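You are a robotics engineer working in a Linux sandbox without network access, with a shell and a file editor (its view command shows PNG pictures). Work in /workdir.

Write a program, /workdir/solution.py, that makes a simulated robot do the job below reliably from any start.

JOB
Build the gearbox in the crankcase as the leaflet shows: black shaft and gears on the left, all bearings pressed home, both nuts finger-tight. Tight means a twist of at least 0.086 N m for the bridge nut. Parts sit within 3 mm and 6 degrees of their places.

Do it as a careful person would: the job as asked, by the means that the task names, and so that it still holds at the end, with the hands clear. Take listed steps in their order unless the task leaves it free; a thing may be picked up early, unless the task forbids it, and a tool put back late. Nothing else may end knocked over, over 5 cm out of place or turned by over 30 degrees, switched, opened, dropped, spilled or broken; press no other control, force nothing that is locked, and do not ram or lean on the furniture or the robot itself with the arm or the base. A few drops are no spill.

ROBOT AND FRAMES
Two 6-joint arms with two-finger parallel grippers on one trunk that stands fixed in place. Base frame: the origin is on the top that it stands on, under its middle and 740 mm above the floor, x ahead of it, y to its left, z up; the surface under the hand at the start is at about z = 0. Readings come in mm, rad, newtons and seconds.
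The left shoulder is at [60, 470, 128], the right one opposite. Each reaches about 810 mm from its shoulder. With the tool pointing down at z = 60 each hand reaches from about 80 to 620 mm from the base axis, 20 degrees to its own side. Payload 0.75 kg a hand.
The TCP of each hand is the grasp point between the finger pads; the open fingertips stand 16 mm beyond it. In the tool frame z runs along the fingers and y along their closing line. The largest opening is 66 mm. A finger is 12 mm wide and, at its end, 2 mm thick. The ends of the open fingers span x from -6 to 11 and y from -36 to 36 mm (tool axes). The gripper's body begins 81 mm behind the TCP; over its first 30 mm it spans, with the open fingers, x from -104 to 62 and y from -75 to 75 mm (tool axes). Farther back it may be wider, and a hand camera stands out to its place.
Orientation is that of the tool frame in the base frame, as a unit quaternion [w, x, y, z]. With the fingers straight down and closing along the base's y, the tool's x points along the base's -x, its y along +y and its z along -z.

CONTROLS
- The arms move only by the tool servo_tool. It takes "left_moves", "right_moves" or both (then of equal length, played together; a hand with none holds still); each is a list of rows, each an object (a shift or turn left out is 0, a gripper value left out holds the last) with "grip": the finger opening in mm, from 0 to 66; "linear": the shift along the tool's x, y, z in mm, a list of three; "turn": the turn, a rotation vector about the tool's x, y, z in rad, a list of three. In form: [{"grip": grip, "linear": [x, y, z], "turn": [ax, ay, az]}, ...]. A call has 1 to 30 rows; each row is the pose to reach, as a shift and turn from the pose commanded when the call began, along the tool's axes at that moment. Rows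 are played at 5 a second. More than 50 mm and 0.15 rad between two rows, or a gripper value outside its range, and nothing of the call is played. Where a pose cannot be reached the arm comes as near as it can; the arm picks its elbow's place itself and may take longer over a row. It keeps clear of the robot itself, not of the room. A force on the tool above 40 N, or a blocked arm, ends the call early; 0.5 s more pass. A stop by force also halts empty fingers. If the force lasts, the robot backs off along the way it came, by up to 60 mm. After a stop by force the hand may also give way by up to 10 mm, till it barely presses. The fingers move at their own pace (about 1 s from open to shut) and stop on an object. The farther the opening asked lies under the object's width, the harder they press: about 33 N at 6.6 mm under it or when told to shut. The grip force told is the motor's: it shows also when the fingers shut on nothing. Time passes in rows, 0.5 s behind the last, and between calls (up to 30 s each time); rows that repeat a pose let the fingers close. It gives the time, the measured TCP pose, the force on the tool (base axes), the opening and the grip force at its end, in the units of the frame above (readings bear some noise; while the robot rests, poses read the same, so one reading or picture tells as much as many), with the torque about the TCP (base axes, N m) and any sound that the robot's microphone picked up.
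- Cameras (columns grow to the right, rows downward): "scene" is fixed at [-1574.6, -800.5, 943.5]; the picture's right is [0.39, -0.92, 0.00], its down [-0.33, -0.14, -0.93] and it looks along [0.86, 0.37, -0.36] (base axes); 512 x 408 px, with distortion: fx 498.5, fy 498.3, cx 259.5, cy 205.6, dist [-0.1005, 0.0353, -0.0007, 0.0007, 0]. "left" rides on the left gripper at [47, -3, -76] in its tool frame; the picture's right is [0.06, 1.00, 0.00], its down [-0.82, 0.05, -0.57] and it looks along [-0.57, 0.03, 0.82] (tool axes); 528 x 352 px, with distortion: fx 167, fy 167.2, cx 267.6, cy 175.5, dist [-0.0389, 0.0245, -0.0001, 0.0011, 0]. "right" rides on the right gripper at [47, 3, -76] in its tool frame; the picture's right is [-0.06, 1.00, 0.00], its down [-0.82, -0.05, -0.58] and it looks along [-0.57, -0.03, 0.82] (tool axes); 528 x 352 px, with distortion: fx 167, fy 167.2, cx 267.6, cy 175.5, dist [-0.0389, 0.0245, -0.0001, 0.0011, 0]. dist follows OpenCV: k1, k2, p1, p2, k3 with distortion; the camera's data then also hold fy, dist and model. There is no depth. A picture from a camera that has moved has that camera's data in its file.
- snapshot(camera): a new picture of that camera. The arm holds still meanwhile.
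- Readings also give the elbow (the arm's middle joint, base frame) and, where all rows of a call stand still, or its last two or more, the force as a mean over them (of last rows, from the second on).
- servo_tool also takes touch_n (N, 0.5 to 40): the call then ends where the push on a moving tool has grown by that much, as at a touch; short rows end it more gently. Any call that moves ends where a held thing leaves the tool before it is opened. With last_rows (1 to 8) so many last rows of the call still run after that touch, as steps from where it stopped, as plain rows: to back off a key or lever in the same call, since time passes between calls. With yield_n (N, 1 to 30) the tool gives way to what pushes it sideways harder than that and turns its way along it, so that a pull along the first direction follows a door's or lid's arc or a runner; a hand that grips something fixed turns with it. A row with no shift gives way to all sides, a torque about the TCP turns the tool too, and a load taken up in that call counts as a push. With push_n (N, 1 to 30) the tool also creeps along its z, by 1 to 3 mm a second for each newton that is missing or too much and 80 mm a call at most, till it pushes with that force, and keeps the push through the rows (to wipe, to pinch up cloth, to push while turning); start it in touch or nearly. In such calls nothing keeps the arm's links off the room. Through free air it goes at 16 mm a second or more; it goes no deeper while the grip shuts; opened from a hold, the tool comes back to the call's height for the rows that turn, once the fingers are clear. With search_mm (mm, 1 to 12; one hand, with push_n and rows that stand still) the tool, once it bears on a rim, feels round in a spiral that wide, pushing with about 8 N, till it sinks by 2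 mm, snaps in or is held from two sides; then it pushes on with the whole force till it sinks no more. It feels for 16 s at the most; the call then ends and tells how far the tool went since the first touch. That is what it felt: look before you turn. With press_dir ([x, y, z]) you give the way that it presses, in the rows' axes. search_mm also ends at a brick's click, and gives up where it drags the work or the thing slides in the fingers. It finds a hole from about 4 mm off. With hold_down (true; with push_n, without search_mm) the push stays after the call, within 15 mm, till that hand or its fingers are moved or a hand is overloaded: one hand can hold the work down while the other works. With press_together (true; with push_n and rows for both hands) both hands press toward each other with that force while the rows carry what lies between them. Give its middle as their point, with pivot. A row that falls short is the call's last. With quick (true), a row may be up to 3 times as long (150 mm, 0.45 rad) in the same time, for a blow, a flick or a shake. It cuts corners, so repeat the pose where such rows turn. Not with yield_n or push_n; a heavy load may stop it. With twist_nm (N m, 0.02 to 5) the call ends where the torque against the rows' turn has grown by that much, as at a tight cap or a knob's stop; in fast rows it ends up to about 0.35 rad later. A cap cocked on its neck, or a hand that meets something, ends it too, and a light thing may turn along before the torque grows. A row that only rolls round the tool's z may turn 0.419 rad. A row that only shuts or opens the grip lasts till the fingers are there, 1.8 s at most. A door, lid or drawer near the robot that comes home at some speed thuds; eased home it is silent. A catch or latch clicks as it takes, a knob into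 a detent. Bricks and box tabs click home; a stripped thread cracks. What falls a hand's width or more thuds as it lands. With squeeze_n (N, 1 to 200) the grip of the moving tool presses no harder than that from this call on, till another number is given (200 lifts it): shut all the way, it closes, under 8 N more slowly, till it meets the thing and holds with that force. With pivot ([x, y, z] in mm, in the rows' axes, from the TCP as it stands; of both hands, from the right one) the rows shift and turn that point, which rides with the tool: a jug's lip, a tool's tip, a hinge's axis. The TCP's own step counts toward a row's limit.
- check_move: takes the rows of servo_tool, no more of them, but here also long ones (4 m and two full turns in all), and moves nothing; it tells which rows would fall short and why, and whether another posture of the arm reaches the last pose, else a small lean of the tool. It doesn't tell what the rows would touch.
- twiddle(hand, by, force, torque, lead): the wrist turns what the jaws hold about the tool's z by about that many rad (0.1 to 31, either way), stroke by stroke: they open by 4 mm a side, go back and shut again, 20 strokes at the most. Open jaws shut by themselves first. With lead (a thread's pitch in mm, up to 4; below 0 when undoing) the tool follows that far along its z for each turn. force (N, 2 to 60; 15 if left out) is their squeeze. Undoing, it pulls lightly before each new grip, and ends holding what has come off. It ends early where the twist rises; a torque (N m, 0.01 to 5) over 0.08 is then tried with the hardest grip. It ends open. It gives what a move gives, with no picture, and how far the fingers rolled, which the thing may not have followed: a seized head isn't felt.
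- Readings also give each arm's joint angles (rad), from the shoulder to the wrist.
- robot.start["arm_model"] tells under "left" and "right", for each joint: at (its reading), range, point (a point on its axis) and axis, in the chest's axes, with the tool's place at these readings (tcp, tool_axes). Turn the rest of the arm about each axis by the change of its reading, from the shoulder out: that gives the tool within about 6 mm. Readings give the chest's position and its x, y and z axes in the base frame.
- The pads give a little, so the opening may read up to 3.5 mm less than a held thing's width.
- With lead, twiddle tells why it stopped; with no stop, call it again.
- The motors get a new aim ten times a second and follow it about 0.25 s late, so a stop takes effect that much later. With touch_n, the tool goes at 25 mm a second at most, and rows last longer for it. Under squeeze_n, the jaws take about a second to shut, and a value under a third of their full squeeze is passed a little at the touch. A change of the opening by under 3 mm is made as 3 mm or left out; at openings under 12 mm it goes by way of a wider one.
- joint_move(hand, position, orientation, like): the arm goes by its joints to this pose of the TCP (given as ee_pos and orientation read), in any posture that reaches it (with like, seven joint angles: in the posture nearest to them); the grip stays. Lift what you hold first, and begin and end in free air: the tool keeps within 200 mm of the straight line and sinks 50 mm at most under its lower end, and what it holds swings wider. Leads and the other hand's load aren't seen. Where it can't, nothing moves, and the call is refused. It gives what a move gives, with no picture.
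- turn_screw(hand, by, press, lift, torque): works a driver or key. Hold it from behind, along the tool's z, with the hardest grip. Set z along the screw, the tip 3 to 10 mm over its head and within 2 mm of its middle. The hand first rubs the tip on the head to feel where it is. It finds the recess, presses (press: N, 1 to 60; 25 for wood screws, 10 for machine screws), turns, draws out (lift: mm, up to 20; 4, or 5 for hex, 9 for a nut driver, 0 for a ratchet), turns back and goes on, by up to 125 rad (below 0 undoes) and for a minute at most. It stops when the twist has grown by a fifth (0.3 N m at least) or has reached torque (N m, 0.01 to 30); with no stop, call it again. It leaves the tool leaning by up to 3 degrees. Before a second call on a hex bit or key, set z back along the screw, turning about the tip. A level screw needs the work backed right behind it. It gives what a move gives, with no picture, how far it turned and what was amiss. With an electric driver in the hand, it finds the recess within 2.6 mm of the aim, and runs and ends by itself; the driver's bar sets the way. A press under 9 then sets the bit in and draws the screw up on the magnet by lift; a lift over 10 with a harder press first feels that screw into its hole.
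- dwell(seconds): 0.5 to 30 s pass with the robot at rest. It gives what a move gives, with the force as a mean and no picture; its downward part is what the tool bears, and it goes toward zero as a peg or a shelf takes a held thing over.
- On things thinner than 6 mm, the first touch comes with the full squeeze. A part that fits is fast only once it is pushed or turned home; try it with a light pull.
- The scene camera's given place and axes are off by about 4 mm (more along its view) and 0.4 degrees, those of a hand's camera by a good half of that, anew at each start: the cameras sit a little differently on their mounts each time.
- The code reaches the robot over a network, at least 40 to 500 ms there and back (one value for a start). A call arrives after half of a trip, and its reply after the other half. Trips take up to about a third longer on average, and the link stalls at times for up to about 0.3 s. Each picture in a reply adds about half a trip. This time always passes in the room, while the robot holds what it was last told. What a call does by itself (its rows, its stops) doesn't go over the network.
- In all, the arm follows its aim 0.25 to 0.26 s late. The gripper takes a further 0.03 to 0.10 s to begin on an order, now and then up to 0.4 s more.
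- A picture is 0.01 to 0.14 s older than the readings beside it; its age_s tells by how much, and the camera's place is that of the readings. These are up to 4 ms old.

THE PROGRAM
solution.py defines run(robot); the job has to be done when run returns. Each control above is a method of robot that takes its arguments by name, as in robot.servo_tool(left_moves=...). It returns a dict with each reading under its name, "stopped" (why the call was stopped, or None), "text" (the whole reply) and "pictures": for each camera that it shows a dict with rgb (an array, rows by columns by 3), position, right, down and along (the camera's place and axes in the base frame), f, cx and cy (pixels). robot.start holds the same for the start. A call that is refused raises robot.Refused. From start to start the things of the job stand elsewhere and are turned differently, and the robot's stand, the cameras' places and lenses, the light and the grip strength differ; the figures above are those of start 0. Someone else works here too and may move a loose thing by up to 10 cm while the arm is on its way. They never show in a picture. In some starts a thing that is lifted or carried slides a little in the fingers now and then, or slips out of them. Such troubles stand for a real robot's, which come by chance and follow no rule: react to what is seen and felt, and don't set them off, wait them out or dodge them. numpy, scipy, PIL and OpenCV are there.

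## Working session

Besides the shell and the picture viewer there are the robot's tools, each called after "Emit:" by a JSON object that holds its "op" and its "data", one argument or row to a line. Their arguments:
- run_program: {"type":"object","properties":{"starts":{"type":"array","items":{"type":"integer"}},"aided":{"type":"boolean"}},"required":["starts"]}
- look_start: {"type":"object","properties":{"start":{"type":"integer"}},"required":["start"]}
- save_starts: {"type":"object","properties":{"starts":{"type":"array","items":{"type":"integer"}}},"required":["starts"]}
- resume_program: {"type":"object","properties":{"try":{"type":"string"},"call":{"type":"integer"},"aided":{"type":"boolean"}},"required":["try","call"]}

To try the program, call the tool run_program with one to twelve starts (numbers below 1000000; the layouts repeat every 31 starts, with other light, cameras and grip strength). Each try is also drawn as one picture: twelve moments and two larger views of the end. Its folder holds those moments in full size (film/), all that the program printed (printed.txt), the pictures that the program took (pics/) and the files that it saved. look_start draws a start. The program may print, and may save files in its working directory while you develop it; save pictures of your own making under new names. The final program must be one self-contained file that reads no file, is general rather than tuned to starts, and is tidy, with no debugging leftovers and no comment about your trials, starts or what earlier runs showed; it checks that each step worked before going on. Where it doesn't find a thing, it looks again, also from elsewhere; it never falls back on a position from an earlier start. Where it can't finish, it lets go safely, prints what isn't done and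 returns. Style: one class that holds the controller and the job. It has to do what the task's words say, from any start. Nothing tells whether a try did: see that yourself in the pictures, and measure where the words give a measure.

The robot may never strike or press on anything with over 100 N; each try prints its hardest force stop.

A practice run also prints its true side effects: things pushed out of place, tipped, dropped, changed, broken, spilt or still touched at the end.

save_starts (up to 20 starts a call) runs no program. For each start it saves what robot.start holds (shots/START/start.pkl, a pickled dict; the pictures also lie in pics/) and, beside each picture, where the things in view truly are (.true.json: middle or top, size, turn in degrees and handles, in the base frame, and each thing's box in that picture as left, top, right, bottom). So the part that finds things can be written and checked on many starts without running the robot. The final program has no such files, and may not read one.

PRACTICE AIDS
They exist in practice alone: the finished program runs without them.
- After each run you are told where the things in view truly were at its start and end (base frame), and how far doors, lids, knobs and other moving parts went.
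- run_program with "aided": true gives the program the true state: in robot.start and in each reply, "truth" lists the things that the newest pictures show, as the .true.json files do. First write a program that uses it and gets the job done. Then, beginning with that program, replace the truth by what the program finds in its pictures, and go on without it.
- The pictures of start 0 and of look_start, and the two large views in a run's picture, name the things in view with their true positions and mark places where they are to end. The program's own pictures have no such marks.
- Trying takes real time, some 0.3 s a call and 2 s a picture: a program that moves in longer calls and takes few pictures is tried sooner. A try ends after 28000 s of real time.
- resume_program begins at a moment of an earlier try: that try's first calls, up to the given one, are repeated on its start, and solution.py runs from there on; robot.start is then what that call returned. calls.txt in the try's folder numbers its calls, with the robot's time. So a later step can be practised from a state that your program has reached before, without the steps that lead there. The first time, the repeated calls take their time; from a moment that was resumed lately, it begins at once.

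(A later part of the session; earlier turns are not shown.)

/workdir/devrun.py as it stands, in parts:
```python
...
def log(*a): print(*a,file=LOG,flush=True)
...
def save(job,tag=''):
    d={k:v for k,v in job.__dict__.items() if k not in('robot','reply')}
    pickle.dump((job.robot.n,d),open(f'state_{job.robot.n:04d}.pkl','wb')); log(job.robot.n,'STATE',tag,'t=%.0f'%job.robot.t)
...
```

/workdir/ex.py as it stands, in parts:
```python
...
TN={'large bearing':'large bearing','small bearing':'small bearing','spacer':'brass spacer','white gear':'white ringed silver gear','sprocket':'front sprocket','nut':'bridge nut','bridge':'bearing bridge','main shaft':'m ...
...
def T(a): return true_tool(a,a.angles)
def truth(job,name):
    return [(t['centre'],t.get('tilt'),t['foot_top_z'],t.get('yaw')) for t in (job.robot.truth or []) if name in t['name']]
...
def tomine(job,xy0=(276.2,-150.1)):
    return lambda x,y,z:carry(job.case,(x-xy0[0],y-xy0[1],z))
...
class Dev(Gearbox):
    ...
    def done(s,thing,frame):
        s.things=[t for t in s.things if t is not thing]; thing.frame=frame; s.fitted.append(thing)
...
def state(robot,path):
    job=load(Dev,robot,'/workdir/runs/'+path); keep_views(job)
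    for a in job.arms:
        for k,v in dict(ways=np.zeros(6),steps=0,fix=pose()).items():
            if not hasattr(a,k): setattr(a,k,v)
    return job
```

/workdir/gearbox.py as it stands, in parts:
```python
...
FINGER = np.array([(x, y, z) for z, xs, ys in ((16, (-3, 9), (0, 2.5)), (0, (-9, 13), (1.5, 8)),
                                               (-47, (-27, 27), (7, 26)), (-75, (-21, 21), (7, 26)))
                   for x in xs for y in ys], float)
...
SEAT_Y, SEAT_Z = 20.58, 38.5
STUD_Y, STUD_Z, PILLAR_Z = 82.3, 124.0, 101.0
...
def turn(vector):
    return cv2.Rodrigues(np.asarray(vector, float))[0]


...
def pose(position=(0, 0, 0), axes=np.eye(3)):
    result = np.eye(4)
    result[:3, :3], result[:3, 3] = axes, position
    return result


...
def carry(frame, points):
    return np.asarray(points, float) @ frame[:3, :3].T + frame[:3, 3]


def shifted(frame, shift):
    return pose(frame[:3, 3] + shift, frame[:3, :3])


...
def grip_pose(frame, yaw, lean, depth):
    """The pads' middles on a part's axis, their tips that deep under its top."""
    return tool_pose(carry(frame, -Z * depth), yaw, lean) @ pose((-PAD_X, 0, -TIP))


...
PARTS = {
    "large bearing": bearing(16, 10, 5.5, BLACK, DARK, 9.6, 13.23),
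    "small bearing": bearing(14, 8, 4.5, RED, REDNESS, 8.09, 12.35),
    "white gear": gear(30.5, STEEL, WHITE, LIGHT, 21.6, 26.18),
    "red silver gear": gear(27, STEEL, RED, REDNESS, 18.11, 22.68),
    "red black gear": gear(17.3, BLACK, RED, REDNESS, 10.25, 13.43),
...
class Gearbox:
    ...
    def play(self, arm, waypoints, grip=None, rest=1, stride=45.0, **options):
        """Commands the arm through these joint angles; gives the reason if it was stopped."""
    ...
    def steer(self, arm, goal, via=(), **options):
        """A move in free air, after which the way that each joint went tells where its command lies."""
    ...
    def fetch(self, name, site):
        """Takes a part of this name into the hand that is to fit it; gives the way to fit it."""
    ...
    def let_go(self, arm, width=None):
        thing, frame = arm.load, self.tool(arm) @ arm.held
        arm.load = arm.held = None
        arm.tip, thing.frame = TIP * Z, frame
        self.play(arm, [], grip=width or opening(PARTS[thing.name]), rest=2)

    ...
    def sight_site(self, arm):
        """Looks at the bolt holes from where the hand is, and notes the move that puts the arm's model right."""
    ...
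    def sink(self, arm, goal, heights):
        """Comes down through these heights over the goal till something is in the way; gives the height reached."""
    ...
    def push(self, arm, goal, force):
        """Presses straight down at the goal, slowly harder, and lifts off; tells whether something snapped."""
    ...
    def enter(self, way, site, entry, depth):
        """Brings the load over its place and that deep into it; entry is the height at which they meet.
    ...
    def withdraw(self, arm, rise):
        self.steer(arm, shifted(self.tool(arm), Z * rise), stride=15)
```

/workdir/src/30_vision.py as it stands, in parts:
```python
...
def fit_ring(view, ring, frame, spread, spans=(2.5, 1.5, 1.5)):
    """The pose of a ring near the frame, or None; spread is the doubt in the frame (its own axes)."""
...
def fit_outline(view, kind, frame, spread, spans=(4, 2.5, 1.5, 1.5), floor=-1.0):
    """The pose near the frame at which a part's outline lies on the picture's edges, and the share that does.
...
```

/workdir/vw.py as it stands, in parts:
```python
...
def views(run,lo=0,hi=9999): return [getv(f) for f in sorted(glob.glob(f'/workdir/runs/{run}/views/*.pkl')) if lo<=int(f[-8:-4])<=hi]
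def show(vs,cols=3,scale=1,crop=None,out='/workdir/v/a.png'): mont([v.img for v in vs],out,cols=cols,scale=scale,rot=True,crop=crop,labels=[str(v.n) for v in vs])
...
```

```bash
cd /workdir; cat src/55_planning.py src/60_handling.py src/65_fitting.py; echo ------; cat ex.py devrun.py exp_bearing.py build.py
```

```text
    # Choosing the arm and its grip.

    def best_grip(self, way, kind, frame, rise, solids):
        """The cost and the yaw of the best way to hold a part in this place and up to rise over it."""
        arm, hand, best = way.arm, hand_balls(opening(kind)), (np.inf, None)
        for yaw in heading(frame) + np.arange(0, 2 * np.pi - .01, np.pi if kind.length else np.pi / 12):
            goal = grip_pose(frame, yaw, way.lean, way.depth)
            gap = clearance(np.vstack([carry_balls(shifted(goal, Z * up), hand) for up in np.arange(0, rise, 15)]), solids)
            cost = 20 / (gap + .5) if gap > 0 else np.inf
            if cost < best[0]:
                low, high = (joint_angles(arm, shifted(goal, Z * up)) for up in (0, rise))
                if low is not None and high is not None:
                    best = min(best, (cost + strain(arm, high), yaw), key=lambda entry: entry[0])
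        return best

    def fittings(self, name, site):
        """The ways to put a part in its place, cheapest first."""
        solids, found = self.solids(hollow=True), []
        for arm in self.arms:
            for lean in site.leans:
                way = Record(arm=arm, lean=lean, depth=site.depth)
                cost, way.yaw = self.best_grip(way, PARTS[name], site.frame, site.rise, solids)
                way.cost = 2 * cost + site.upright * (lean - .05) ** 2
                if way.yaw is not None:
                    found.append(way)
        return sorted(found, key=lambda way: way.cost)

    def best_pick(self, thing, frame, ways):
        """Of the ways to set a thing down, the one that is best with picking it up in that place: cost, yaw, way."""
        solids, best = self.solids(thing), (np.inf, None, None)
        for way in ways:
            if way.cost < best[0]:
                cost, yaw = self.best_grip(way, PARTS[thing.name], frame, HOVER, solids)
                best = min(best, (cost + way.cost, yaw, way), key=lambda entry: entry[0])
        return best

    def free_spots(self, thing, arms):
        """Places on the bench with room for a thing, those that suit both arms first."""
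        kind, solids, found = PARTS[thing.name], self.solids(thing), []
        balls = balls_of(kind)
        for point in grid((270, 0, kind.height), 420, 30).reshape(-1, 3):
            reaches = [np.linalg.norm((point - arm.shoulder)[:2]) for arm in arms]
            for yaw in (np.pi / 2, 1.2, 1.94) if kind.length else (0,):
                frame = pose(point, turn(Z * yaw))
                if 100 < point[0] < 450 and 230 < min(reaches) and max(reaches) < 600:
                    gap = clearance(carry_balls(frame, balls), solids)
                    if gap > 12:
                        found.append((max(reaches) + 2500 / min(gap, 60), frame))
        return [frame for _, frame in sorted(found, key=lambda entry: entry[0])]

    def relay(self, thing, ways):
        """Brings a thing to a free spot from which it can be fitted in one of these ways."""
        kind, solids = PARTS[thing.name], self.solids(thing)
        lifts = [Record(arm=arm, lean=lean, depth=kind.depth, cost=8 * (lean - .1) ** 2)
                 for arm in self.arms for lean in RELAY_LEANS]
        _, yaw, lift = self.best_pick(thing, thing.frame, lifts)
        if lift is None:
            raise Failure(f"the {thing.name} is out of reach")
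        options = []
        for spot in self.free_spots(thing, (lift.arm, ways[0].arm))[:15]:
            cost, down = self.best_grip(lift, kind, spot, HOVER, solids)
            options.append((cost + self.best_pick(thing, spot, ways[:3])[0], down, spot))
        cost, down, spot = min(options, key=lambda option: option[0], default=(np.inf, None, None))
        if cost == np.inf:
            raise Failure(f"there is no room to hand over the {thing.name}")
        self.take(thing, lift, yaw)
        self.put_down(lift.arm, spot, down)

    def fetch(self, name, site):
        """Takes a part of this name into the hand that is to fit it; gives the way to fit it."""
        ways = self.fittings(name, site)
        if not ways:
            raise Failure(f"the place of the {name} is out of reach")
        thing = self.find(name)
        cost, yaw, way = self.best_pick(thing, thing.frame, ways)
        if cost > ways[0].cost + RELAY_COST:
            self.relay(thing, ways)
            cost, yaw, way = self.best_pick(thing, thing.frame, ways)
        self.take(thing, way, yaw)
        return way

    # Picking up and carrying.

    def tool(self, arm):
        return true_tool(arm, arm.angles)

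    def take(self, thing, way, yaw):
        """Picks up a thing that is about where the list has it."""
        arm, kind = way.arm, PARTS[thing.name]

        def goal(rise):
            return shifted(grip_pose(thing.frame, yaw, way.lean, way.depth), Z * rise)

        if not self.travel(arm, goal(max(HOVER, way.depth + 15)), grip=opening(kind)):
            raise Failure(f"the way to the {thing.name} is blocked")
        if not self.locate(self.look(arm), thing):
            raise Failure(f"the {thing.name} is not where it was")
        error = self.lower(arm, goal(0), way.depth + 8, *np.linspace(way.depth + 2, 0, 2 + int(way.depth / 15)))
        if abs(error[2]) > .8:
            self.lower(arm, goal(0), 0)
        self.play(arm, [], grip=0, rest=3)
        if abs(arm.width + 1.5 - kind.width) > 3:
            raise Failure(f"the {thing.name} was missed")
        arm.load, arm.held = thing, invert(self.tool(arm)) @ thing.frame
        arm.held[1, 3] = 0
        self.steer(arm, shifted(self.tool(arm), Z * HOVER), stride=12)

    def carrying(self, arm, frame, yaw):
        """The tool's pose, about at this yaw, that holds its load upright in the frame's place."""
        axis = DOWN @ arm.held[:3, 2]
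        upright = turn(unit(np.cross(axis, Z) + 1e-9) * np.arccos(min(1, axis[2]))) @ DOWN
        tool = pose(axes=turn(Z * yaw) @ upright)
        if PARTS[arm.load.name].length:
            tool = pose(axes=turn(Z * wrap(heading(frame) - heading(tool @ arm.held), np.pi))) @ tool
        return shifted(tool, frame[:3, 3] - (tool @ arm.held)[:3, 3])

    def let_go(self, arm, width=None):
        thing, frame = arm.load, self.tool(arm) @ arm.held
        arm.load = arm.held = None
        arm.tip, thing.frame = TIP * Z, frame
        self.play(arm, [], grip=width or opening(PARTS[thing.name]), rest=2)

    def put_down(self, arm, frame, yaw):
        """Sets the load down on the bench."""
        thing = arm.load
        self.travel(arm, self.carrying(arm, shifted(frame, Z * HOVER), yaw))
        self.measure_load(arm, self.look(arm))
        self.lower(arm, self.carrying(arm, frame, yaw), 6, -.5)
        self.let_go(arm)
        thing.frame = pose(np.r_[thing.frame[:2, 3], frame[2, 3]], turn(Z * heading(thing.frame)))
        self.steer(arm, shifted(self.tool(arm), Z * HOVER))

    def sight_site(self, arm):
        """Looks at the bolt holes from where the hand is, and notes the move that puts the arm's model right."""
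        view = self.look(arm)
        rays, believed = track_bolt_holes(view, self.case, 4), view.camera
        if len(rays) >= 2:
            view.camera, _ = refine_camera(view, np.array(list(rays.values())), bolt_holes(self.case)[list(rays)],
                                           [1] * 3 + [.003] * 3)
        arm.fix = believed @ invert(view.camera)
        return view

    def sink(self, arm, goal, heights):
        """Comes down through these heights over the goal till something is in the way; gives the height reached."""
        for height in heights:
            for _ in range(3):
                lag = self.lower(arm, arm.fix @ goal, height)[2]
                if lag < LAG or arm.force[2] > BEARING:
                    break
            if lag > LAG:
                break
        return height + lag

    def push(self, arm, goal, force):
        """Presses straight down at the goal, slowly harder, and lifts off; tells whether something snapped."""
        goal = arm.fix @ goal
        self.lower(arm, goal, 6, 1.5)
        angles = self.reach(arm, goal)
        tool, axes, points = chain(arm, angles)
        load = -twists(axes, points, carry(tool, arm.tip))[2] / STIFFNESS
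        start = arm.command + angles - arm.angles
        for level in np.arange(0, force - 1, 5):
            stopped = self.play(arm, [start + load * (level + more) for more in (2.5, 5)], rest=2)
            snapped = "snap" in self.reply["text"]
            if stopped or snapped:
                break
        self.shift(arm, shifted(goal, 10 * Z), via=[] if stopped else [start], stride=10)
        return snapped

    # Fitting the parts.

    def enter(self, way, site, entry, depth):
        """Brings the load over its place and that deep into it; entry is the height at which they meet.

        Where it stands on the rim instead, it tries again a little to the side. Gives the tool's goal."""
        arm, kind = way.arm, PARTS[way.arm.load.name]
        for probe in PROBES:
            self.travel(arm, self.carrying(arm, shifted(site.frame, Z * site.rise), way.yaw))
            self.measure_load(arm, self.sight_site(arm))
            goal = shifted(self.carrying(arm, site.frame, way.yaw), turn(Z * way.yaw)[:, :2] @ probe)
            arm.tip = carry(arm.held, -Z * kind.height)
            heights = np.r_[np.arange(entry + 12, site.rise - 10, 15)[::-1], entry + 7, entry + 2.5, entry - .5, entry - 3]
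            if self.sink(arm, goal, [*heights[heights > entry - depth], entry - depth]) < entry - depth + LAG:
                return goal
            self.steer(arm, shifted(self.tool(arm), Z * 15), stride=8)
        raise Failure(f"the {arm.load.name} does not go in")

    def withdraw(self, arm, rise):
        self.steer(arm, shifted(self.tool(arm), Z * rise), stride=15)
------
"""experiment helpers"""
from devrun import *
from gearbox import *
np.set_printoptions(precision=1)
TN={'large bearing':'large bearing','small bearing':'small bearing','spacer':'brass spacer','white gear':'white ringed silver gear','sprocket':'front sprocket','nut':'bridge nut','bridge':'bearing bridge','main shaft':'main shaft','output shaft':'output shaft'}
for c in('red','yellow','blue'):
    for b in('silver','black'): TN[f'{c} {b} gear']=f'{c} ringed {b} gear'
def T(a): return true_tool(a,a.angles)
def truth(job,name):
    return [(t['centre'],t.get('tilt'),t['foot_top_z'],t.get('yaw')) for t in (job.robot.truth or []) if name in t['name']]
def last(job): return ' | '.join(l for l in job.reply['text'].split('\n') if not l.startswith(('t:','left_','right_','chest','head',' t:')) and 'joints allow' not in l)
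def tomine(job,xy0=(276.2,-150.1)):
    return lambda x,y,z:carry(job.case,(x-xy0[0],y-xy0[1],z))
def named(job,name): return [t for t in job.things if t.name==name and not getattr(t,'done',0)]
class Dev(Gearbox):
    def locate(s,view,thing):
        k=PARTS[thing.name]; r=measure(view,k,thing.frame,[3,3,.1,.002,.002,.1],16 if thing.frame[2,3]>90 else -1)
        if r is None: return False
        log(s.robot.n,'located',thing.name,r[:3,3]-thing.frame[:3,3]); thing.frame=pose(np.r_[r[:2,3],thing.frame[2,3]],turn(Z*heading(r)))
        return True
    def find(s,name): return [t for t in s.things if t.name==name][0]
    def measure_load(s,a,v):
        k=PARTS[a.load.name]; tool=v.camera@invert(true_mount(a))
        r=measure(v,k,tool@a.held,[2,2,2,.05,.05,.03])
        if r is None: log(s.robot.n,'held: NOT SEEN'); return
        h=invert(tool)@r
        log(s.robot.n,'held',a.held[:3,3],h[:3,3],np.degrees(turn_vector(a.held[:3,:3].T@h[:3,:3]))); a.held=h
    def take(s,thing,way,yaw):
        log(s.robot.n,'TAKE',way.arm.side,thing.name,thing.frame[:3,3],'yaw %.2f lean %.2f'%(wrap(yaw),way.lean)); Gearbox.take(s,thing,way,yaw)
    def done(s,thing,frame):
        s.things=[t for t in s.things if t is not thing]; thing.frame=frame; s.fitted.append(thing)
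    def lower(s,arm,goal,*hs,**o):
        for h in hs:
            e=Gearbox.lower(s,arm,goal,h,**o)
            if s.verbose: log(s.robot.n,'  lower %.1f'%h,e,arm.force,last(s))
        return e
    verbose=True
def old14(robot):
    job=load(Dev,robot,'/workdir/runs/008_start14/state_0084.pkl'); job.things=job.parts; job.leaflet=487; job.fitted=[]
    for p in job.things: p.frame=pose(p.top)
    for a in job.arms: a.load=None; a.parked=True; a.tip=TIP*Z; a.steps=0
    m=tomine(job); y=heading(job.case)
    job.things+=[Record(name='main shaft',frame=pose(m(458,136,83.5))),Record(name='output shaft',frame=pose(m(406,35,104))),Record(name='board',frame=pose(m(406,70,16),turn(Z*(np.radians(90)+y)))),
      Record(name='bridge',frame=pose(m(157,-640,10),turn(Z*(np.radians(161)+y)))),Record(name='sprocket',frame=pose(m(407,-417,12))),Record(name='nut',frame=pose(m(385,-333,10)))]
    return job
def state(robot,path):
    job=load(Dev,robot,'/workdir/runs/'+path); keep_views(job)
    for a in job.arms:
        for k,v in dict(ways=np.zeros(6),steps=0,fix=pose()).items():
            if not hasattr(a,k): setattr(a,k,v)
    return job
"""dev wrapper: logs every call, pickles state for resume."""
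import numpy as np, pickle, time, os, json, traceback
np.set_printoptions(linewidth=200,suppress=True,precision=2)
LOG=open('log.txt','w')
def log(*a): print(*a,file=LOG,flush=True)
class Proxy:
    def __init__(s,robot,n=0): s._r=robot; s.start=robot.start; s.Refused=robot.Refused; s.n=n; s.texts=open('texts.txt','w'); s.t=0; s.truth=robot.start.get('truth')
    def __getattr__(s,name):
        f=getattr(s._r,name)
        def g(**kw):
            s.n+=1
            try: r=f(**kw)
            except s.Refused as e:
                log(s.n,'REFUSED',name,e); raise
            s.t=r.get('t',s.t)
            if r.get('truth'): s.truth=r['truth']
            print('###',s.n,name,{k:(len(v) if k.endswith('moves') else v) for k,v in kw.items()},'\n',r['text'],file=s.texts,flush=True)
            if r.get('stopped'): log(s.n,'STOPPED',name,r['stopped'])
            return r
        return g
def save(job,tag=''):
    d={k:v for k,v in job.__dict__.items() if k not in('robot','reply')}
    pickle.dump((job.robot.n,d),open(f'state_{job.robot.n:04d}.pkl','wb')); log(job.robot.n,'STATE',tag,'t=%.0f'%job.robot.t)
def load(cls,robot,path):
    n,d=pickle.load(open(path,'rb')); job=cls.__new__(cls); job.__dict__.update(d); job.robot=Proxy(robot,n); return job
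def keep_views(job):
    """store every view (small) for offline work"""
    os.makedirs('views',exist_ok=True); cls=type(job); look=cls.look
    def look2(s,arm):
        v=look(s,arm)
        pickle.dump(dict(n=s.robot.n,side=arm.side,angles=v.angles,camera=v.camera,lens=v.lens,rgb=v.rgb.astype(np.uint8),width=arm.width,arm=arm,others=[a.angles for a in s.arms],case=s.case,truth=s.robot.truth),open(f'views/{s.robot.n:04d}.pkl','wb'))
        return v
    cls.look=look2
import sys; sys.path.insert(0,'/workdir')
from ex import *
def run(robot):
    job=old14(robot); keep_views(job); L,R=job.arms; k=PARTS['large bearing']
    for side in (-1,1):
        site=Record(frame=job.case@pose((-.2,side*SEAT_Y,40)),rise=25,leans=(0,.1,.2,.3),depth=4,upright=60)
        way=job.fetch('large bearing',site); a=way.arm; th=a.load
        job.travel(a,job.carrying(a,shifted(site.frame,Z*site.rise),way.yaw))
        v=job.sight_site(a); job.measure_load(a,v); goal=job.carrying(a,site.frame,way.yaw); a.tip=carry(a.held,-Z*k.height)
        low=carry(goal,FINGER[:4]+Y*16)[:,2].min(); rel=max(1.2,SEAT_Z+.3-low)
        h=job.sink(a,goal,[18,13,9.5,6.5,rel]); log('reached',h,'of',rel)
        job.let_go(a,k.width+4); job.steer(a,shifted(T(a),Z*15)); job.play(a,[],grip=22,rest=0)
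        for i in range(3):
            v=job.sight_site(a); r=fit_ring(v,k.ring,shifted(site.frame,Z*2),[1,1,3,.15,.15])
            log(job.robot.n,'after',r[:3,3]-site.frame[:3,3],np.degrees(r[:2,2]),truth(job,'large'))
            if r[2,3]<40.3: break
            sn=job.push(a,grip_pose(pose(r[:3,3]),way.yaw,0,0),30); log(job.robot.n,'snap',sn)
            if sn: break
        job.done(th,site.frame)
    save(job)
import glob
open('/workdir/gearbox.py','w').write(''.join(open(f).read() for f in sorted(glob.glob('/workdir/src/*.py'))))
```

```bash
cd /workdir; cat runs/035_start14/solution.py; echo -----; cat runs/034_start14/solution.py; echo ----; cat runs/036_start14/solution.py; cat vw.py; cat mont.py
```

```text
import sys; sys.path.insert(0,'/workdir')
from ex import *
def run(robot):
    job=state(robot,'034_start14/state_0248.pkl'); L,R=job.arms; m=tomine(job); job.verbose=False
    log([(t.name,t.frame[:2,3]) for t in job.things])
    for name,p in (('spacer',(572,212,8)),('small bearing',(436,196,8)),('nut',(326,-561,10))):
        if all(np.linalg.norm(t.frame[:3,3]-m(*p))>10 for t in job.things): job.things.append(Record(name=name,frame=pose(m(*p))))
    for name,side,top in (('red black gear',1,67),('yellow silver gear',-1,79),('yellow black gear',1,79),('blue silver gear',-1,91),('blue black gear',1,91),('spacer',-1,99),('spacer',1,99)):
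        k=PARTS[name]; shaft=128.5 if side<0 else 114.5
        site=Record(frame=job.case@pose((-.2,side*SEAT_Y,top)),rise=shaft+k.height+12-top,leans=(0,.15,.3,.45),depth=k.depth,upright=8)
        job.verbose=False
        way=job.fetch(name,site); a=way.arm; th=a.load
        entry=99.5+k.height-top; job.verbose=True
        goal=job.enter(way,site,entry,6); log(truth(job,TN[name]))
        hs=np.array([*np.arange(entry-14,16,-9),14.5,11.5,9,5,.5]); hs=hs[hs<entry-7]
        h=job.sink(a,goal,hs); log('reached',h,truth(job,TN[name]))
        for i in range(8):
            if h<3: break
            job.withdraw(a,3); axis=pose(site.frame[:3,3]); goal=axis@pose(axes=turn(Z*.06))@invert(axis)@goal
            h=job.sink(a,goal,[11.5,9,5,.5]); job.sight_site(a); log('reached',h,truth(job,TN[name]))
        job.let_go(a,min(66,k.width+6)); job.withdraw(a,site.rise-k.height); v=job.sight_site(a)
        r=fit_ring(v,k.ring,site.frame,[1,1,2,.03,.03]); log(None if r is None else r[:3,3]-site.frame[:3,3],truth(job,TN[name])); job.done(th,site.frame)
        save(job)
-----
import sys; sys.path.insert(0,'/workdir')
from ex import *
def run(robot):
    job=state(robot,'033_start14/state_0172.pkl'); L,R=job.arms
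    for name,side,top in (('main shaft',1,114.5),):
        k=PARTS[name]
        site=Record(frame=job.case@pose((-.2,side*SEAT_Y,top)),rise=30,leans=(0,.15,.3,.45,.6,.75,.9),depth=k.depth,upright=2)
        way=job.fetch(name,site); a=way.arm; th=a.load
        goal=job.enter(way,site,8.5,8); log(truth(job,name))
        job.let_go(a); job.withdraw(a,k.depth+15); job.sight_site(a); log(truth(job,name)); job.done(th,site.frame)
        save(job)
    for name,side,top in (('white gear',-1,55),('red silver gear',-1,67)):
        k=PARTS[name]; shaft=128.5 if side<0 else 114.5
        site=Record(frame=job.case@pose((-.2,side*SEAT_Y,top)),rise=shaft+k.height+12-top,leans=(0,.15,.3,.45),depth=k.depth,upright=8)
        way=job.fetch(name,site); a=way.arm; th=a.load
        entry=99.5+k.height-top
        goal=job.enter(way,site,entry,6); log(truth(job,TN[name]))
        h=job.sink(a,goal,[*np.arange(entry-14,16,-9),14.5,11.5,9,5,.5]); job.sight_site(a); log('reached',h,truth(job,TN[name]),truth(job,'main'))
        for i in range(8):
            if h<3: break
            job.withdraw(a,3); axis=pose(site.frame[:3,3]); goal=axis@pose(axes=turn(Z*.06))@invert(axis)@goal
            h=job.sink(a,goal,[11.5,9,5,.5]); job.sight_site(a); log('reached',h,truth(job,TN[name]),truth(job,'main'))
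        job.let_go(a,min(66,k.width+6)); job.withdraw(a,site.rise); job.sight_site(a); log(truth(job,TN[name]),truth(job,'shaft')); job.done(th,site.frame)
        save(job)
----
import sys; sys.path.insert(0,'/workdir')
from ex import *
def run(robot):
    job=state(robot,'035_start14/state_0388.pkl'); L,R=job.arms; m=tomine(job); job.verbose=False
    for p,yaws in (((157,-640,10),(-2.8+1.57,)),((407,-417,12),(0,)),((385,-333,10),(0,)),((326,-561,10),(0,))):
        for yaw in yaws:
            for h in (20,60):
                job.travel(R,grip_pose(pose(m(*p)),yaw,0,-h),grip=66); job.look(R)
    job.look_from(R,m(380,-420,45),0.1,.9); job.look_from(R,m(360,-333,45),0.3,.9)
import pickle,glob,numpy as np,cv2
from gearbox import *
from mont import mont
np.set_printoptions(linewidth=200,suppress=True,precision=2)
def getv(f):
    d=pickle.load(open(f,'rb')); v=Record(**d); v.img=v.rgb; v.rgb=v.rgb.astype(np.float32); v.colours=against_bench(v.rgb); v.clear=clear_of_fingers(v); return v
def views(run,lo=0,hi=9999): return [getv(f) for f in sorted(glob.glob(f'/workdir/runs/{run}/views/*.pkl')) if lo<=int(f[-8:-4])<=hi]
def show(vs,cols=3,scale=1,crop=None,out='/workdir/v/a.png'): mont([v.img for v in vs],out,cols=cols,scale=scale,rot=True,crop=crop,labels=[str(v.n) for v in vs])
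if __name__=='__main__':
    import sys
    a=sys.argv; vs=views(a[1],int(a[2]),int(a[3])); mode=a[4] if len(a)>4 else ''
    if mode=='z': show(vs,cols=4,scale=1.9,crop=(165,60,365,250))
    elif mode=='s': show(vs,cols=4,scale=.72)
    else: show(vs)
    print([v.n for v in vs])
def fixed(v,spread=(1,1,1,.003,.003,.003)):
    rays=track_bolt_holes(v,v.case,4)
    if len(rays)>=2: v.camera,miss=refine_camera(v,np.array(list(rays.values())),bolt_holes(v.case)[list(rays)],list(spread))
    return len(rays)
def overlay(v,pts,S=4,half=45,gamma=.7,centre=None,others=()):
    px=project(v,pts); c=np.rint((px.min(0)+px.max(0))/2 if centre is None else centre).astype(int)
    M=np.float32([[S,0,(half-c[0])*S],[0,S,(half-c[1])*S]])
    im=cv2.warpAffine((255*(v.rgb/255)**gamma).astype(np.uint8),M,(2*half*S,2*half*S),flags=cv2.INTER_CUBIC)
    for P,col in [(pts,(255,0,255))]+list(others):
        for p in (project(v,P)-c+half)*S: cv2.circle(im,tuple(int(x) for x in np.rint(p)),1,col,-1)
    im=np.ascontiguousarray(im[::-1,::-1]); cv2.putText(im,str(v.n),(3,14),0,.5,(255,0,255)); return im
def sheet(ims,cols=4,out='/workdir/v/a.png'):
    ims=list(ims); ims+=[np.zeros_like(ims[0])]*(-len(ims)%cols)
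    cv2.imwrite(out,np.vstack([np.hstack(ims[i:i+cols]) for i in range(0,len(ims),cols)])[...,::-1])
import sys
from PIL import Image, ImageDraw
def mont(files,out,cols=3,scale=1.0,rot=False,crop=None,labels=None):
    ims=[Image.open(f).convert('RGB') if isinstance(f,str) else Image.fromarray(f) for f in files]
    if crop: ims=[i.crop(crop) for i in ims]
    if rot: ims=[i.rotate(180) for i in ims]
    ims=[i.resize((int(i.width*scale),int(i.height*scale)),Image.LANCZOS) for i in ims]
    w=max(i.width for i in ims);h=max(i.height for i in ims)
    W=Image.new('RGB',(w*min(cols,len(ims)),h*((len(ims)+cols-1)//cols)))
    d=ImageDraw.Draw(W)
    for k,i in enumerate(ims):
        W.paste(i,((k%cols)*w,(k//cols)*h))
        t=labels[k] if labels else (files[k].split('/')[-1][:-4] if isinstance(files[k],str) else str(k))
        d.text(((k%cols)*w+2,(k//cols)*h+2),t,fill=(255,0,255))
    W.save(out)
```

```bash
cd /workdir; cat > solution.py <<'EOF'
import sys; sys.path.insert(0,'/workdir')
from ex import *
def run(robot):
    job=state(robot,'035_start14/state_0388.pkl'); L,R=job.arms; m=tomine(job); job.verbose=False
    log([(t.name,t.frame[:2,3]) for t in job.things])
    for name,side,top in (('spacer',-1,99),('spacer',1,99)):
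        k=PARTS[name]; shaft=128.5 if side<0 else 114.5
        site=Record(frame=job.case@pose((-.2,side*SEAT_Y,top)),rise=shaft+k.height+12-top,leans=(0,.15,.3,.45),depth=k.depth,upright=8)
        job.verbose=False
        way=job.fetch(name,site); a=way.arm; th=a.load
        entry=99.5+k.height-top; job.verbose=True
        goal=job.enter(way,site,entry,6); log(truth(job,TN[name]))
        h=job.sink(a,goal,[.5]); log('reached',h,truth(job,TN[name]))
        job.let_go(a,min(66,k.width+6)); job.withdraw(a,site.rise-k.height); v=job.sight_site(a)
        r=fit_outline(v,k,site.frame,[1,1,2,.03,.03,.01]); log(r[0][:3,3]-site.frame[:3,3],r[1],truth(job,TN[name])); job.done(th,site.frame)
        save(job)
    name='bridge'; k=PARTS[name]; top=111
    site=Record(frame=job.case@pose((-.2,0,top),turn(Z*np.pi/2)),rise=128.5+k.height+12-top,leans=(0,.15,.3,.45),depth=k.depth,upright=8)
    job.verbose=False
    way=job.fetch(name,site); a=way.arm; th=a.load; job.verbose=True
    save(job)
    entry=STUD_Z+k.height-top
    goal=job.enter(way,site,entry,6); log(truth(job,TN[name]))
    h=job.sink(a,goal,[12,8,4,.5]); log('reached',h,truth(job,TN[name]))
    job.sight_site(a)
    job.let_go(a,min(66,k.width+6)); job.withdraw(a,site.rise-k.height); v=job.sight_site(a)
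    r=fit_outline(v,k,site.frame,[1,1,2,.03,.03,.01]); log(r[0][:3,3]-site.frame[:3,3],r[1],truth(job,TN[name])); job.done(th,site.frame)
    save(job)
EOF
python3 build.py
```

```text
(no output)
```

Emit:
{"op": "resume_program", "data": {
  "try": "035_start14",
  "call": 388,
  "aided": true
}}

```text
start 14: the program ran to its end; ended at 894 s after 92 calls; force stops 0; side effects: none; picture: runs/037_start14/film.png
truly, at the start (base frame, mm): main shaft middle [458.0, 136.0, 42.0], turned -152.0 degrees; output shaft middle [406.0, 35.0, 56.0], turned -90.0 degrees; white ringed silver gear middle [91.0, -311.0, 6.0], turned -103.0 degrees; red ringed black gear middle [244.0, 16.0, 6.0], turned -74.0 degrees; red ringed silver gear middle [297.0, -295.0, 6.0], turned 49.0 degrees; yellow ringed black gear middle [156.0, 198.0, 6.0], turned 27.0 degrees; yellow ringed silver gear middle [89.0, -182.0, 6.0], turned -163.0 degrees; blue ringed black gear middle [163.0, -2.0, 6.0], turned -61.0 degrees; blue ringed silver gear middle [190.0, -354.0, 6.0], turned 34.0 degrees; brass spacer middle [445.0, -29.0, 4.0], turned -43.0 degrees; bearing bridge middle [157.0, -640.0, 5.0], turned 161.0 degrees; front sprocket middle [407.0, -417.0, 6.0], turned -122.0 degrees; large bearing middle [333.0, -19.0, 5.0], turned -83.0 degrees; large bearing middle [283.0, 83.0, 5.0], turned 22.0 degrees; small bearing middle [313.0, 141.0, 4.0], turned -81.0 degrees; bridge nut middle [385.0, -333.0, 5.0], turned 109.0 degrees
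truly, at the end (base frame, mm): main shaft middle [276.0, -129.0, 73.0], turned 171.0 degrees; output shaft middle [276.0, -170.0, 80.0], turned 166.0 degrees; white ringed silver gear middle [276.0, -170.0, 49.0], turned -101.0 degrees; red ringed black gear middle [276.0, -129.0, 61.0], turned -58.0 degrees; red ringed silver gear middle [276.0, -170.0, 61.0], turned 17.0 degrees; yellow ringed black gear middle [276.0, -130.0, 73.0], turned 13.0 degrees; yellow ringed silver gear middle [276.0, -171.0, 73.0], turned 167.0 degrees; blue ringed black gear middle [276.0, -130.0, 85.0], turned -104.0 degrees; blue ringed silver gear middle [276.0, -171.0, 85.0], turned 81.0 degrees; brass spacer middle [276.0, -170.0, 95.0], turned -42.0 degrees; brass spacer middle [276.0, -129.0, 95.0], turned -47.0 degrees; bearing bridge middle [276.0, -150.0, 105.0], turned -90.0 degrees; large bearing middle [276.0, -129.0, 35.0], turned -37.0 degrees; large bearing middle [276.0, -171.0, 35.0], turned -99.0 degrees; small bearing middle [313.0, 141.0, 4.0], turned -81.0 degrees; small bearing middle [436.0, 196.0, 4.0], turned 170.0 degrees
```

```bash
cd /workdir; cut -c1-260 runs/037_start14/log.txt | tail -62; ls runs/037_start14/views | tr '\n' ' '
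```

```text
[('small bearing', array([313.2, 141.3])), ('spacer', array([446.3, -27.9])), ('small bearing', array([435.7, 196.8])), ('board', array([406.1,  71.4])), ('bridge', array([ 162.1, -640.4])), ('sprocket', array([ 410.6, -415.6])), ('nut', array([ 388. , -331.8]
388 TAKE right spacer [446.3 -27.9   8. ] yaw 0.79 lean 0.30
390 located spacer [1.2 1.  0. ]
397 held [ 1.2  0.  10.8] [ 2.3 -0.1 10.7] [ 1.7 -2.6 -0. ]
401 TAKE right spacer [ 300.5 -390.     8. ] yaw -0.01 lean 0.00
403 located spacer [ 0.2 -0.2 -0. ]
410 held [3.2 0.  9.9] [ 3.8 -0.7 10.3] [ 0.7 -2.4  0. ]
411   lower 35.5 [ 1.7 -0.   1.5] [0.1 1.6 1.7] 
412   lower 20.5 [-0.9  0.4  0.2] [-0.1  0.3  2.6] 
413   lower 15.5 [-0.5  0.5  0.2] [1.1 0.2 2.3] 
414   lower 11.0 [-0.5 -0.  -0.5] [0.7 1.9 3.1] 
415   lower 8.0 [ 0.7 -0.2 -0.4] [0.4 0.4 3.4] 
416   lower 5.5 [ 1.5 -0.5 -0.3] [1.2 1.6 3. ] 
417   lower 2.5 [ 1.2 -0.5  0.1] [1.7 1.1 3.7] 
[([276.0, -170.0, 98.0], 3, [93.0, 102.0], -42.0), ([572.0, 212.0, 4.0], 0, [0.0, 8.0], 42.0)]
418   lower 0.5 [ 1.4 -0.4  0.1] [ 2.3 -0.2  8. ] 
reached 0.5572009602805821 [([276.0, -170.0, 96.0], 3, [91.0, 100.0], -42.0), ([572.0, 212.0, 4.0], 0, [0.0, 8.0], 42.0)]
[ 0.4  0.4 -0.5] 0.7101449275362319 [([276.0, -170.0, 95.0], 0, [91.0, 99.0], -42.0), ([572.0, 212.0, 4.0], 0, [0.0, 8.0], 42.0)]
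421 STATE  t=784
421 TAKE left spacer [571.1 214.5   8. ] yaw -0.52 lean 0.30
424 located spacer [ 2.7 -0.7  0. ]
432 held [ 2.1  0.  12. ] [ 2.8  0.4 10.6] [-1.4 -3.1  0. ]
436 TAKE right spacer [180.7  -0.5   8. ] yaw 2.10 lean 0.00
440 located spacer [-0.7  2.1  0. ]
447 held [ 4.1  0.  10.5] [ 5.6  0.4 11.6] [ 0.3 -0.7  0. ]
448   lower 20.5 [ 0.3 -0.2  0.9] [0.3 0.7 2. ] 
449   lower 15.5 [ 0.1 -0.5 -0.1] [1.3 1.1 2.5] 
450   lower 11.0 [ 0.6 -0.   0.2] [0.1 0.  2.6] 
451   lower 8.0 [ 0.2 -0.5 -0.5] [-0.7  0.   3.2] 
452   lower 5.5 [0.4 0.  0.1] [0.6 1.2 3.5] 
453   lower 2.5 [0.8 0.  0. ] [0.5 1.3 2.4] 
[([276.0, -170.0, 95.0], 0, [91.0, 99.0], -42.0), ([276.0, -130.0, 99.0], 1, [94.0, 103.0], -47.0)]
454   lower 0.5 [0.3 0.2 0.1] [1.  0.8 2.6] 
reached 0.6440409533354483 [([276.0, -170.0, 95.0], 0, [91.0, 99.0], -42.0), ([276.0, -129.0, 96.0], 1, [92.0, 101.0], -47.0)]
[ 0.2 -0.   0.2] 0.6029411764705882 [([276.0, -170.0, 95.0], 0, [91.0, 99.0], -42.0), ([276.0, -129.0, 95.0], 0, [91.0, 99.0], -47.0)]
457 STATE  t=855
457 TAKE right bridge [ 162.1 -640.4   10. ] yaw -0.32 lean 0.00
460 located bridge [ 0.6 -0.5  0. ]
465 STATE  t=871
467 held [2.2 0.  8.1] [ 2.4 -0.3  8.2] [-0.5  0.4  0. ]
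468   lower 30.0 [ 1.   0.5 -0.1] [-2.  -2.5 -1.7] 
469   lower 25.5 [ 0.5 -0.6  0.1] [1.7 1.4 0.9] 
470   lower 22.5 [0.3 0.2 0.2] [1.4 1.7 1.9] 
471   lower 20.0 [ 0.9 -0.5 -0. ] [0.  0.4 1.1] 
472   lower 17.0 [ 0.9 -0.2  1. ] [ 1.  -0.9  1. ] 
[([276.0, -150.0, 124.0], 0, [118.0, 129.0], -90.0)]
473   lower 12.0 [ 0.8 -0.4  0.3] [1.5 0.1 1.7] 
474   lower 8.0 [ 0.6 -0.6 -0.6] [1.9 0.7 0.9] 
475   lower 4.0 [ 0.8 -0.6  0.8] [ 1.3 -0.2  0.5] 
476   lower 0.5 [ 0.9 -0.3 -0.4] [ 0.8 -0.3  1.6] 
reached 0.11236522776816571 [([276.0, -150.0, 106.0], 0, [100.0, 112.0], -90.0)]
[ 0.   0.3 -1.2] 0.8590604026845637 [([276.0, -150.0, 105.0], 0, [100.0, 110.0], -90.0)]
480 STATE  t=893
0390.pkl 0397.pkl 0403.pkl 0410.pkl 0421.pkl 0424.pkl 0432.pkl 0440.pkl 0447.pkl 0457.pkl 0460.pkl 0467.pkl 0477.pkl 0480.pkl 
```

```bash
cd /workdir; python3 - <<'EOF'
from vw import *
vs=views('037_start14',467,480)
show(vs,cols=3,scale=1.6,crop=(130,30,400,300))
EOF
```

```text
(no output)
```

View /workdir/v/a.png

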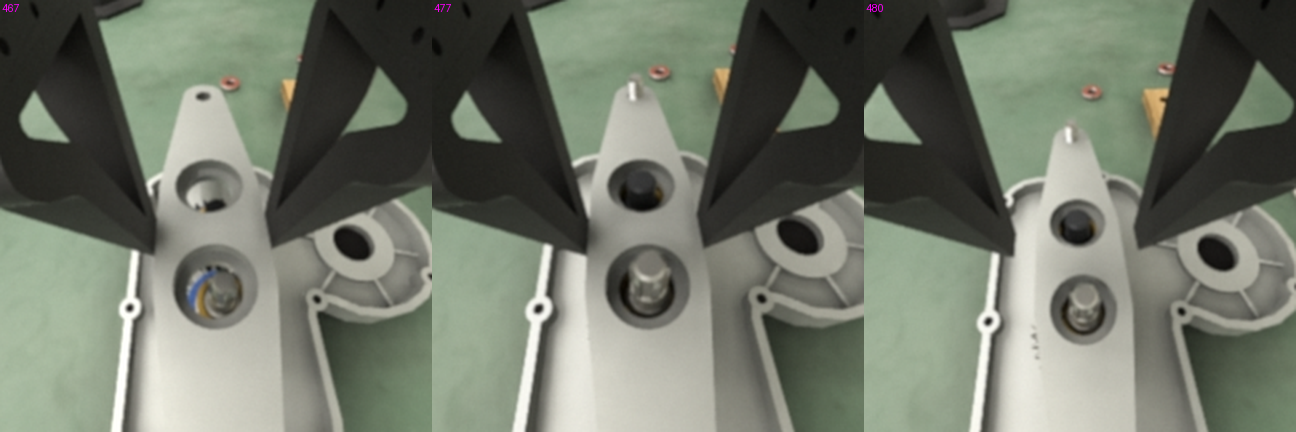

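```bash
cd /workdir; cat > solution.py <<'EOF'
import sys; sys.path.insert(0,'/workdir')
from ex import *
def run(robot):
    job=state(robot,'037_start14/state_0480.pkl'); L,R=job.arms; m=tomine(job); job.verbose=False
    name='small bearing'; k=PARTS[name]; top=110
    for side in (-1,1):
        shaft=128.5 if side<0 else 114.5
        site=Record(frame=job.case@pose((-.2,side*SEAT_Y,top)),rise=shaft+k.height+12-top,leans=(0,.1,.2,.3),depth=4,upright=60)
        job.verbose=False
        way=job.fetch(name,site); a=way.arm; th=a.load
        entry=shaft+k.height-top; job.verbose=True
        goal=job.enter(way,site,entry,4); log(truth(job,TN[name]))
        low=carry(goal,FINGER[:4]+Y*14)[:,2].min(); rel=max(1.2,top+.5-low)
        hs=np.array([18,12,9,6.5]); h=job.sink(a,goal,[*hs[(hs<entry-6)&(hs>rel+1.5)],rel]); log('reached',h,'of',rel,truth(job,TN[name]))
        job.let_go(a,k.width+4); job.steer(a,shifted(T(a),Z*15)); job.play(a,[],grip=18,rest=0)
        for i in range(3):
            v=job.sight_site(a); r=fit_ring(v,k.ring,shifted(site.frame,Z*2),[1,1,3,.15,.15])
            if r is None: log('not seen'); break
            log(job.robot.n,'after',r[:3,3]-site.frame[:3,3],np.degrees(r[:2,2]),truth(job,TN[name]))
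            if i and sn: break
            sn=job.push(a,grip_pose(pose(np.r_[site.frame[:2,3],r[2,3]]),way.yaw,0,0),30); log(job.robot.n,'snap',sn)
        job.done(th,site.frame); job.withdraw(a,20)
        save(job)
EOF
python3 build.py
```

```text
(no output)
```

Emit:
{"op": "resume_program", "data": {
  "try": "037_start14",
  "call": 480,
  "aided": true
}}

```text
start 14: the program crashed; ended at 894 s after 0 calls; force stops 0; side effects: none; picture: runs/038_start14/film.png
truly, at the start (base frame, mm): main shaft middle [458.0, 136.0, 42.0], turned -152.0 degrees; output shaft middle [406.0, 35.0, 56.0], turned -90.0 degrees; white ringed silver gear middle [91.0, -311.0, 6.0], turned -103.0 degrees; red ringed black gear middle [244.0, 16.0, 6.0], turned -74.0 degrees; red ringed silver gear middle [297.0, -295.0, 6.0], turned 49.0 degrees; yellow ringed black gear middle [156.0, 198.0, 6.0], turned 27.0 degrees; yellow ringed silver gear middle [89.0, -182.0, 6.0], turned -163.0 degrees; blue ringed black gear middle [163.0, -2.0, 6.0], turned -61.0 degrees; blue ringed silver gear middle [190.0, -354.0, 6.0], turned 34.0 degrees; brass spacer middle [445.0, -29.0, 4.0], turned -43.0 degrees; bearing bridge middle [157.0, -640.0, 5.0], turned 161.0 degrees; front sprocket middle [407.0, -417.0, 6.0], turned -122.0 degrees; large bearing middle [333.0, -19.0, 5.0], turned -83.0 degrees; large bearing middle [283.0, 83.0, 5.0], turned 22.0 degrees; small bearing middle [313.0, 141.0, 4.0], turned -81.0 degrees; bridge nut middle [385.0, -333.0, 5.0], turned 109.0 degrees
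truly, at the end (base frame, mm): main shaft middle [276.0, -129.0, 73.0], turned 171.0 degrees; output shaft middle [276.0, -170.0, 80.0], turned 166.0 degrees; white ringed silver gear middle [276.0, -170.0, 49.0], turned -101.0 degrees; brass spacer middle [276.0, -170.0, 95.0], turned -42.0 degrees; brass spacer middle [276.0, -129.0, 95.0], turned -47.0 degrees; bearing bridge middle [276.0, -150.0, 105.0], turned -90.0 degrees; small bearing middle [313.0, 141.0, 4.0], turned -81.0 degrees; small bearing middle [436.0, 196.0, 4.0], turned 170.0 degrees; shaft board middle [405.0, 68.0, 8.0], turned -91.0 degrees; leaflet middle [609.0, -185.0, 133.0], turned -89.0 degrees
Traceback (most recent call last):
  File "solution.py", line 10, in run
    way=job.fetch(name,site); a=way.arm; th=a.load
  File "/workdir/gearbox.py", line 1080, in fetch
    raise Failure(f"the place of the {name} is out of reach")
gearbox.Failure: the place of the small bearing is out of reach
```

```bash
cd /workdir; python3 - <<'EOF'
s=open('solution.py').read()
s=s.replace("way=job.fetch(name,site);","way=job.fetch(name,Record(**{**site.__dict__,'frame':shifted(site.frame,Z*7),'rise':site.rise-7}));")
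open('solution.py','w').write(s)
EOF
```

```text
(no output)
```

Emit:
{"op": "resume_program", "data": {
  "try": "037_start14",
  "call": 480,
  "aided": true
}}

```text
start 14: the program ran to its end; ended at 1066 s after 93 calls; force stops 0; side effects: none; picture: runs/039_start14/film.png
truly, at the start (base frame, mm): main shaft middle [458.0, 136.0, 42.0], turned -152.0 degrees; output shaft middle [406.0, 35.0, 56.0], turned -90.0 degrees; white ringed silver gear middle [91.0, -311.0, 6.0], turned -103.0 degrees; red ringed black gear middle [244.0, 16.0, 6.0], turned -74.0 degrees; red ringed silver gear middle [297.0, -295.0, 6.0], turned 49.0 degrees; yellow ringed black gear middle [156.0, 198.0, 6.0], turned 27.0 degrees; yellow ringed silver gear middle [89.0, -182.0, 6.0], turned -163.0 degrees; blue ringed black gear middle [163.0, -2.0, 6.0], turned -61.0 degrees; blue ringed silver gear middle [190.0, -354.0, 6.0], turned 34.0 degrees; brass spacer middle [445.0, -29.0, 4.0], turned -43.0 degrees; bearing bridge middle [157.0, -640.0, 5.0], turned 161.0 degrees; front sprocket middle [407.0, -417.0, 6.0], turned -122.0 degrees; large bearing middle [333.0, -19.0, 5.0], turned -83.0 degrees; large bearing middle [283.0, 83.0, 5.0], turned 22.0 degrees; small bearing middle [313.0, 141.0, 4.0], turned -81.0 degrees; bridge nut middle [385.0, -333.0, 5.0], turned 109.0 degrees
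truly, at the end (base frame, mm): main shaft middle [276.0, -129.0, 73.0], turned 171.0 degrees; output shaft middle [276.0, -170.0, 80.0], turned 165.0 degrees; white ringed silver gear middle [276.0, -170.0, 49.0], turned -102.0 degrees; red ringed black gear middle [276.0, -129.0, 61.0], turned -58.0 degrees; red ringed silver gear middle [276.0, -171.0, 61.0], turned 16.0 degrees; yellow ringed black gear middle [276.0, -130.0, 73.0], turned 13.0 degrees; yellow ringed silver gear middle [276.0, -171.0, 73.0], turned 167.0 degrees; blue ringed black gear middle [276.0, -130.0, 85.0], turned -104.0 degrees; blue ringed silver gear middle [276.0, -171.0, 85.0], turned 81.0 degrees; brass spacer middle [276.0, -170.0, 95.0], turned -43.0 degrees; brass spacer middle [276.0, -129.0, 95.0], turned -47.0 degrees; bearing bridge middle [276.0, -150.0, 105.0], turned -90.0 degrees; large bearing middle [276.0, -129.0, 35.0], turned -37.0 degrees; large bearing middle [276.0, -171.0, 35.0], turned -99.0 degrees; small bearing middle [276.0, -171.0, 108.0], turned -49.0 degrees; small bearing middle [276.0, -130.0, 108.0], turned -128.0 degrees
```

```bash
cd /workdir; cut -c1-230 runs/039_start14/log.txt | tail -52; ls runs/039_start14/views | tr '\n' ' '
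```

```text
480 TAKE left small bearing [313.2 141.3   8. ] yaw -0.52 lean 0.10
483 located small bearing [ 0.4 -0.1  0.1]
490 held [ 2.4  0.  11.6] [ 2.7  0.4 10. ] [-0.5  0.1  0. ]
494 TAKE right small bearing [150.   -0.9   8. ] yaw 0.78 lean 0.00
497 located small bearing [0.2 0.5 0.1]
504 held [ 2.7  0.  11.6] [ 3.4 -0.1 10.6] [ 0.3 -0.2 -0. ]
505   lower 33.5 [-0.3 -0.8 -1.2] [ 0.3 -0.3  1.4] 
506   lower 29.0 [ 0.  -0.   0.7] [ 0.4 -0.4  2. ] 
507   lower 26.0 [-0.3 -0.5 -0.1] [1.6 0.4 2.2] 
508   lower 23.5 [ 0.5 -0.2  0.1] [1.5 0.4 3.2] 
509   lower 22.5 [ 1.  -0.5 -0.7] [1.8 1.5 3.4] 
[([276.0, -170.0, 127.0], 0, [123.0, 131.0], -51.0), ([436.0, 196.0, 4.0], 0, [0.0, 8.0], 170.0)]
510   lower 18.0 [ 0.7 -0.5 -0.2] [1.2 0.4 2.2] 
511   lower 12.0 [ 0.8 -0.5 -0.2] [ 1.2 -0.4  2.8] 
512   lower 9.0 [ 0.9 -0.3  0.8] [2.9 1.6 5.8] 
513   lower 5.9 [ 0.6 -0.7 -0.1] [ 1.2 -1.2  5.2] 
reached 5.795818659202453 of 5.871661660856887 [([276.0, -170.0, 111.0], 0, [107.0, 115.0], -51.0), ([436.0, 196.0, 4.0], 0, [0.0, 8.0], 170.0)]
517 after [0.1 0.2 4.8] [-1.8 -3.2] [([276.0, -170.0, 109.0], 0, [105.0, 113.0], -50.0), ([436.0, 196.0, 4.0], 0, [0.0, 8.0], 170.0)]
518   lower 6.0 [-0.3  0.4  0.5] [4.  5.2 1.2] 
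519   lower 1.5 [ 0.2 -0.7  0.4] [3.5 4.8 0.8] 
526 snap True
527 after [-0.2 -0.4  4.5] [ 0.3 -3.4] [([276.0, -171.0, 108.0], 0, [104.0, 112.0], -49.0), ([436.0, 196.0, 4.0], 0, [0.0, 8.0], 170.0)]
528 STATE  t=982
528 TAKE left small bearing [435.7 196.8   8. ] yaw -1.31 lean 0.10
531 located small bearing [0.7 0.2 0.1]
538 held [ 3.1  0.  10.8] [2.8 0.4 9.8] [-1.   0.1  0. ]
542 TAKE right small bearing [151.2  -0.5   8. ] yaw 1.04 lean 0.00
545 located small bearing [-0.3  0.2  0.1]
552 held [ 3.4  0.  12.4] [ 4.4 -0.1 11.6] [-0.  -0.1 -0. ]
553   lower 19.5 [-1.6  0.9 -0.5] [1.2 1.6 2.9] 
554   lower 15.0 [-0.   0.7  0.2] [1.2 0.6 2.8] 
555   lower 12.0 [ 0.1 -0.4  0.4] [-0.8 -0.5  3.1] 
556   lower 9.5 [ 1.1 -0.9 -0.1] [ 0.4 -1.2  1.8] 
557   lower 8.5 [ 1.1 -0.7  0.2] [0.4 0.7 2.1] 
[([276.0, -171.0, 108.0], 0, [104.0, 112.0], -49.0), ([276.0, -129.0, 114.0], 0, [110.0, 118.0], -128.0)]
558   lower 4.9 [ 1.1 -0.3  2.3] [ 1.  -0.2  9.2] 
reached 7.212134125094408 of 4.870619672031566 [([276.0, -170.0, 108.0], 0, [104.0, 112.0], -49.0), ([276.0, -129.0, 113.0], 2, [108.0, 117.0], -128.0)]
562 after [0.1 0.6 5. ] [-0.6  2.3] [([276.0, -170.0, 108.0], 0, [104.0, 112.0], -49.0), ([276.0, -129.0, 111.0], 4, [105.0, 116.0], -128.0)]
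563   lower 6.0 [1.1 0.5 0.5] [4.5 6.4 0.7] 
564   lower 1.5 [-0.3  0.2  0.9] [3.4 5.7 0.5] 
571 snap True
572 after [-0.  -0.3  3.4] [-0.4 -0.2] [([276.0, -171.0, 108.0], 0, [104.0, 112.0], -49.0), ([276.0, -130.0, 108.0], 0, [104.0, 112.0], -128.0)]
573 STATE  t=1066
0483.pkl 0490.pkl 0497.pkl 0504.pkl 0517.pkl 0527.pkl 0531.pkl 0538.pkl 0545.pkl 0552.pkl 0562.pkl 0572.pkl 
```

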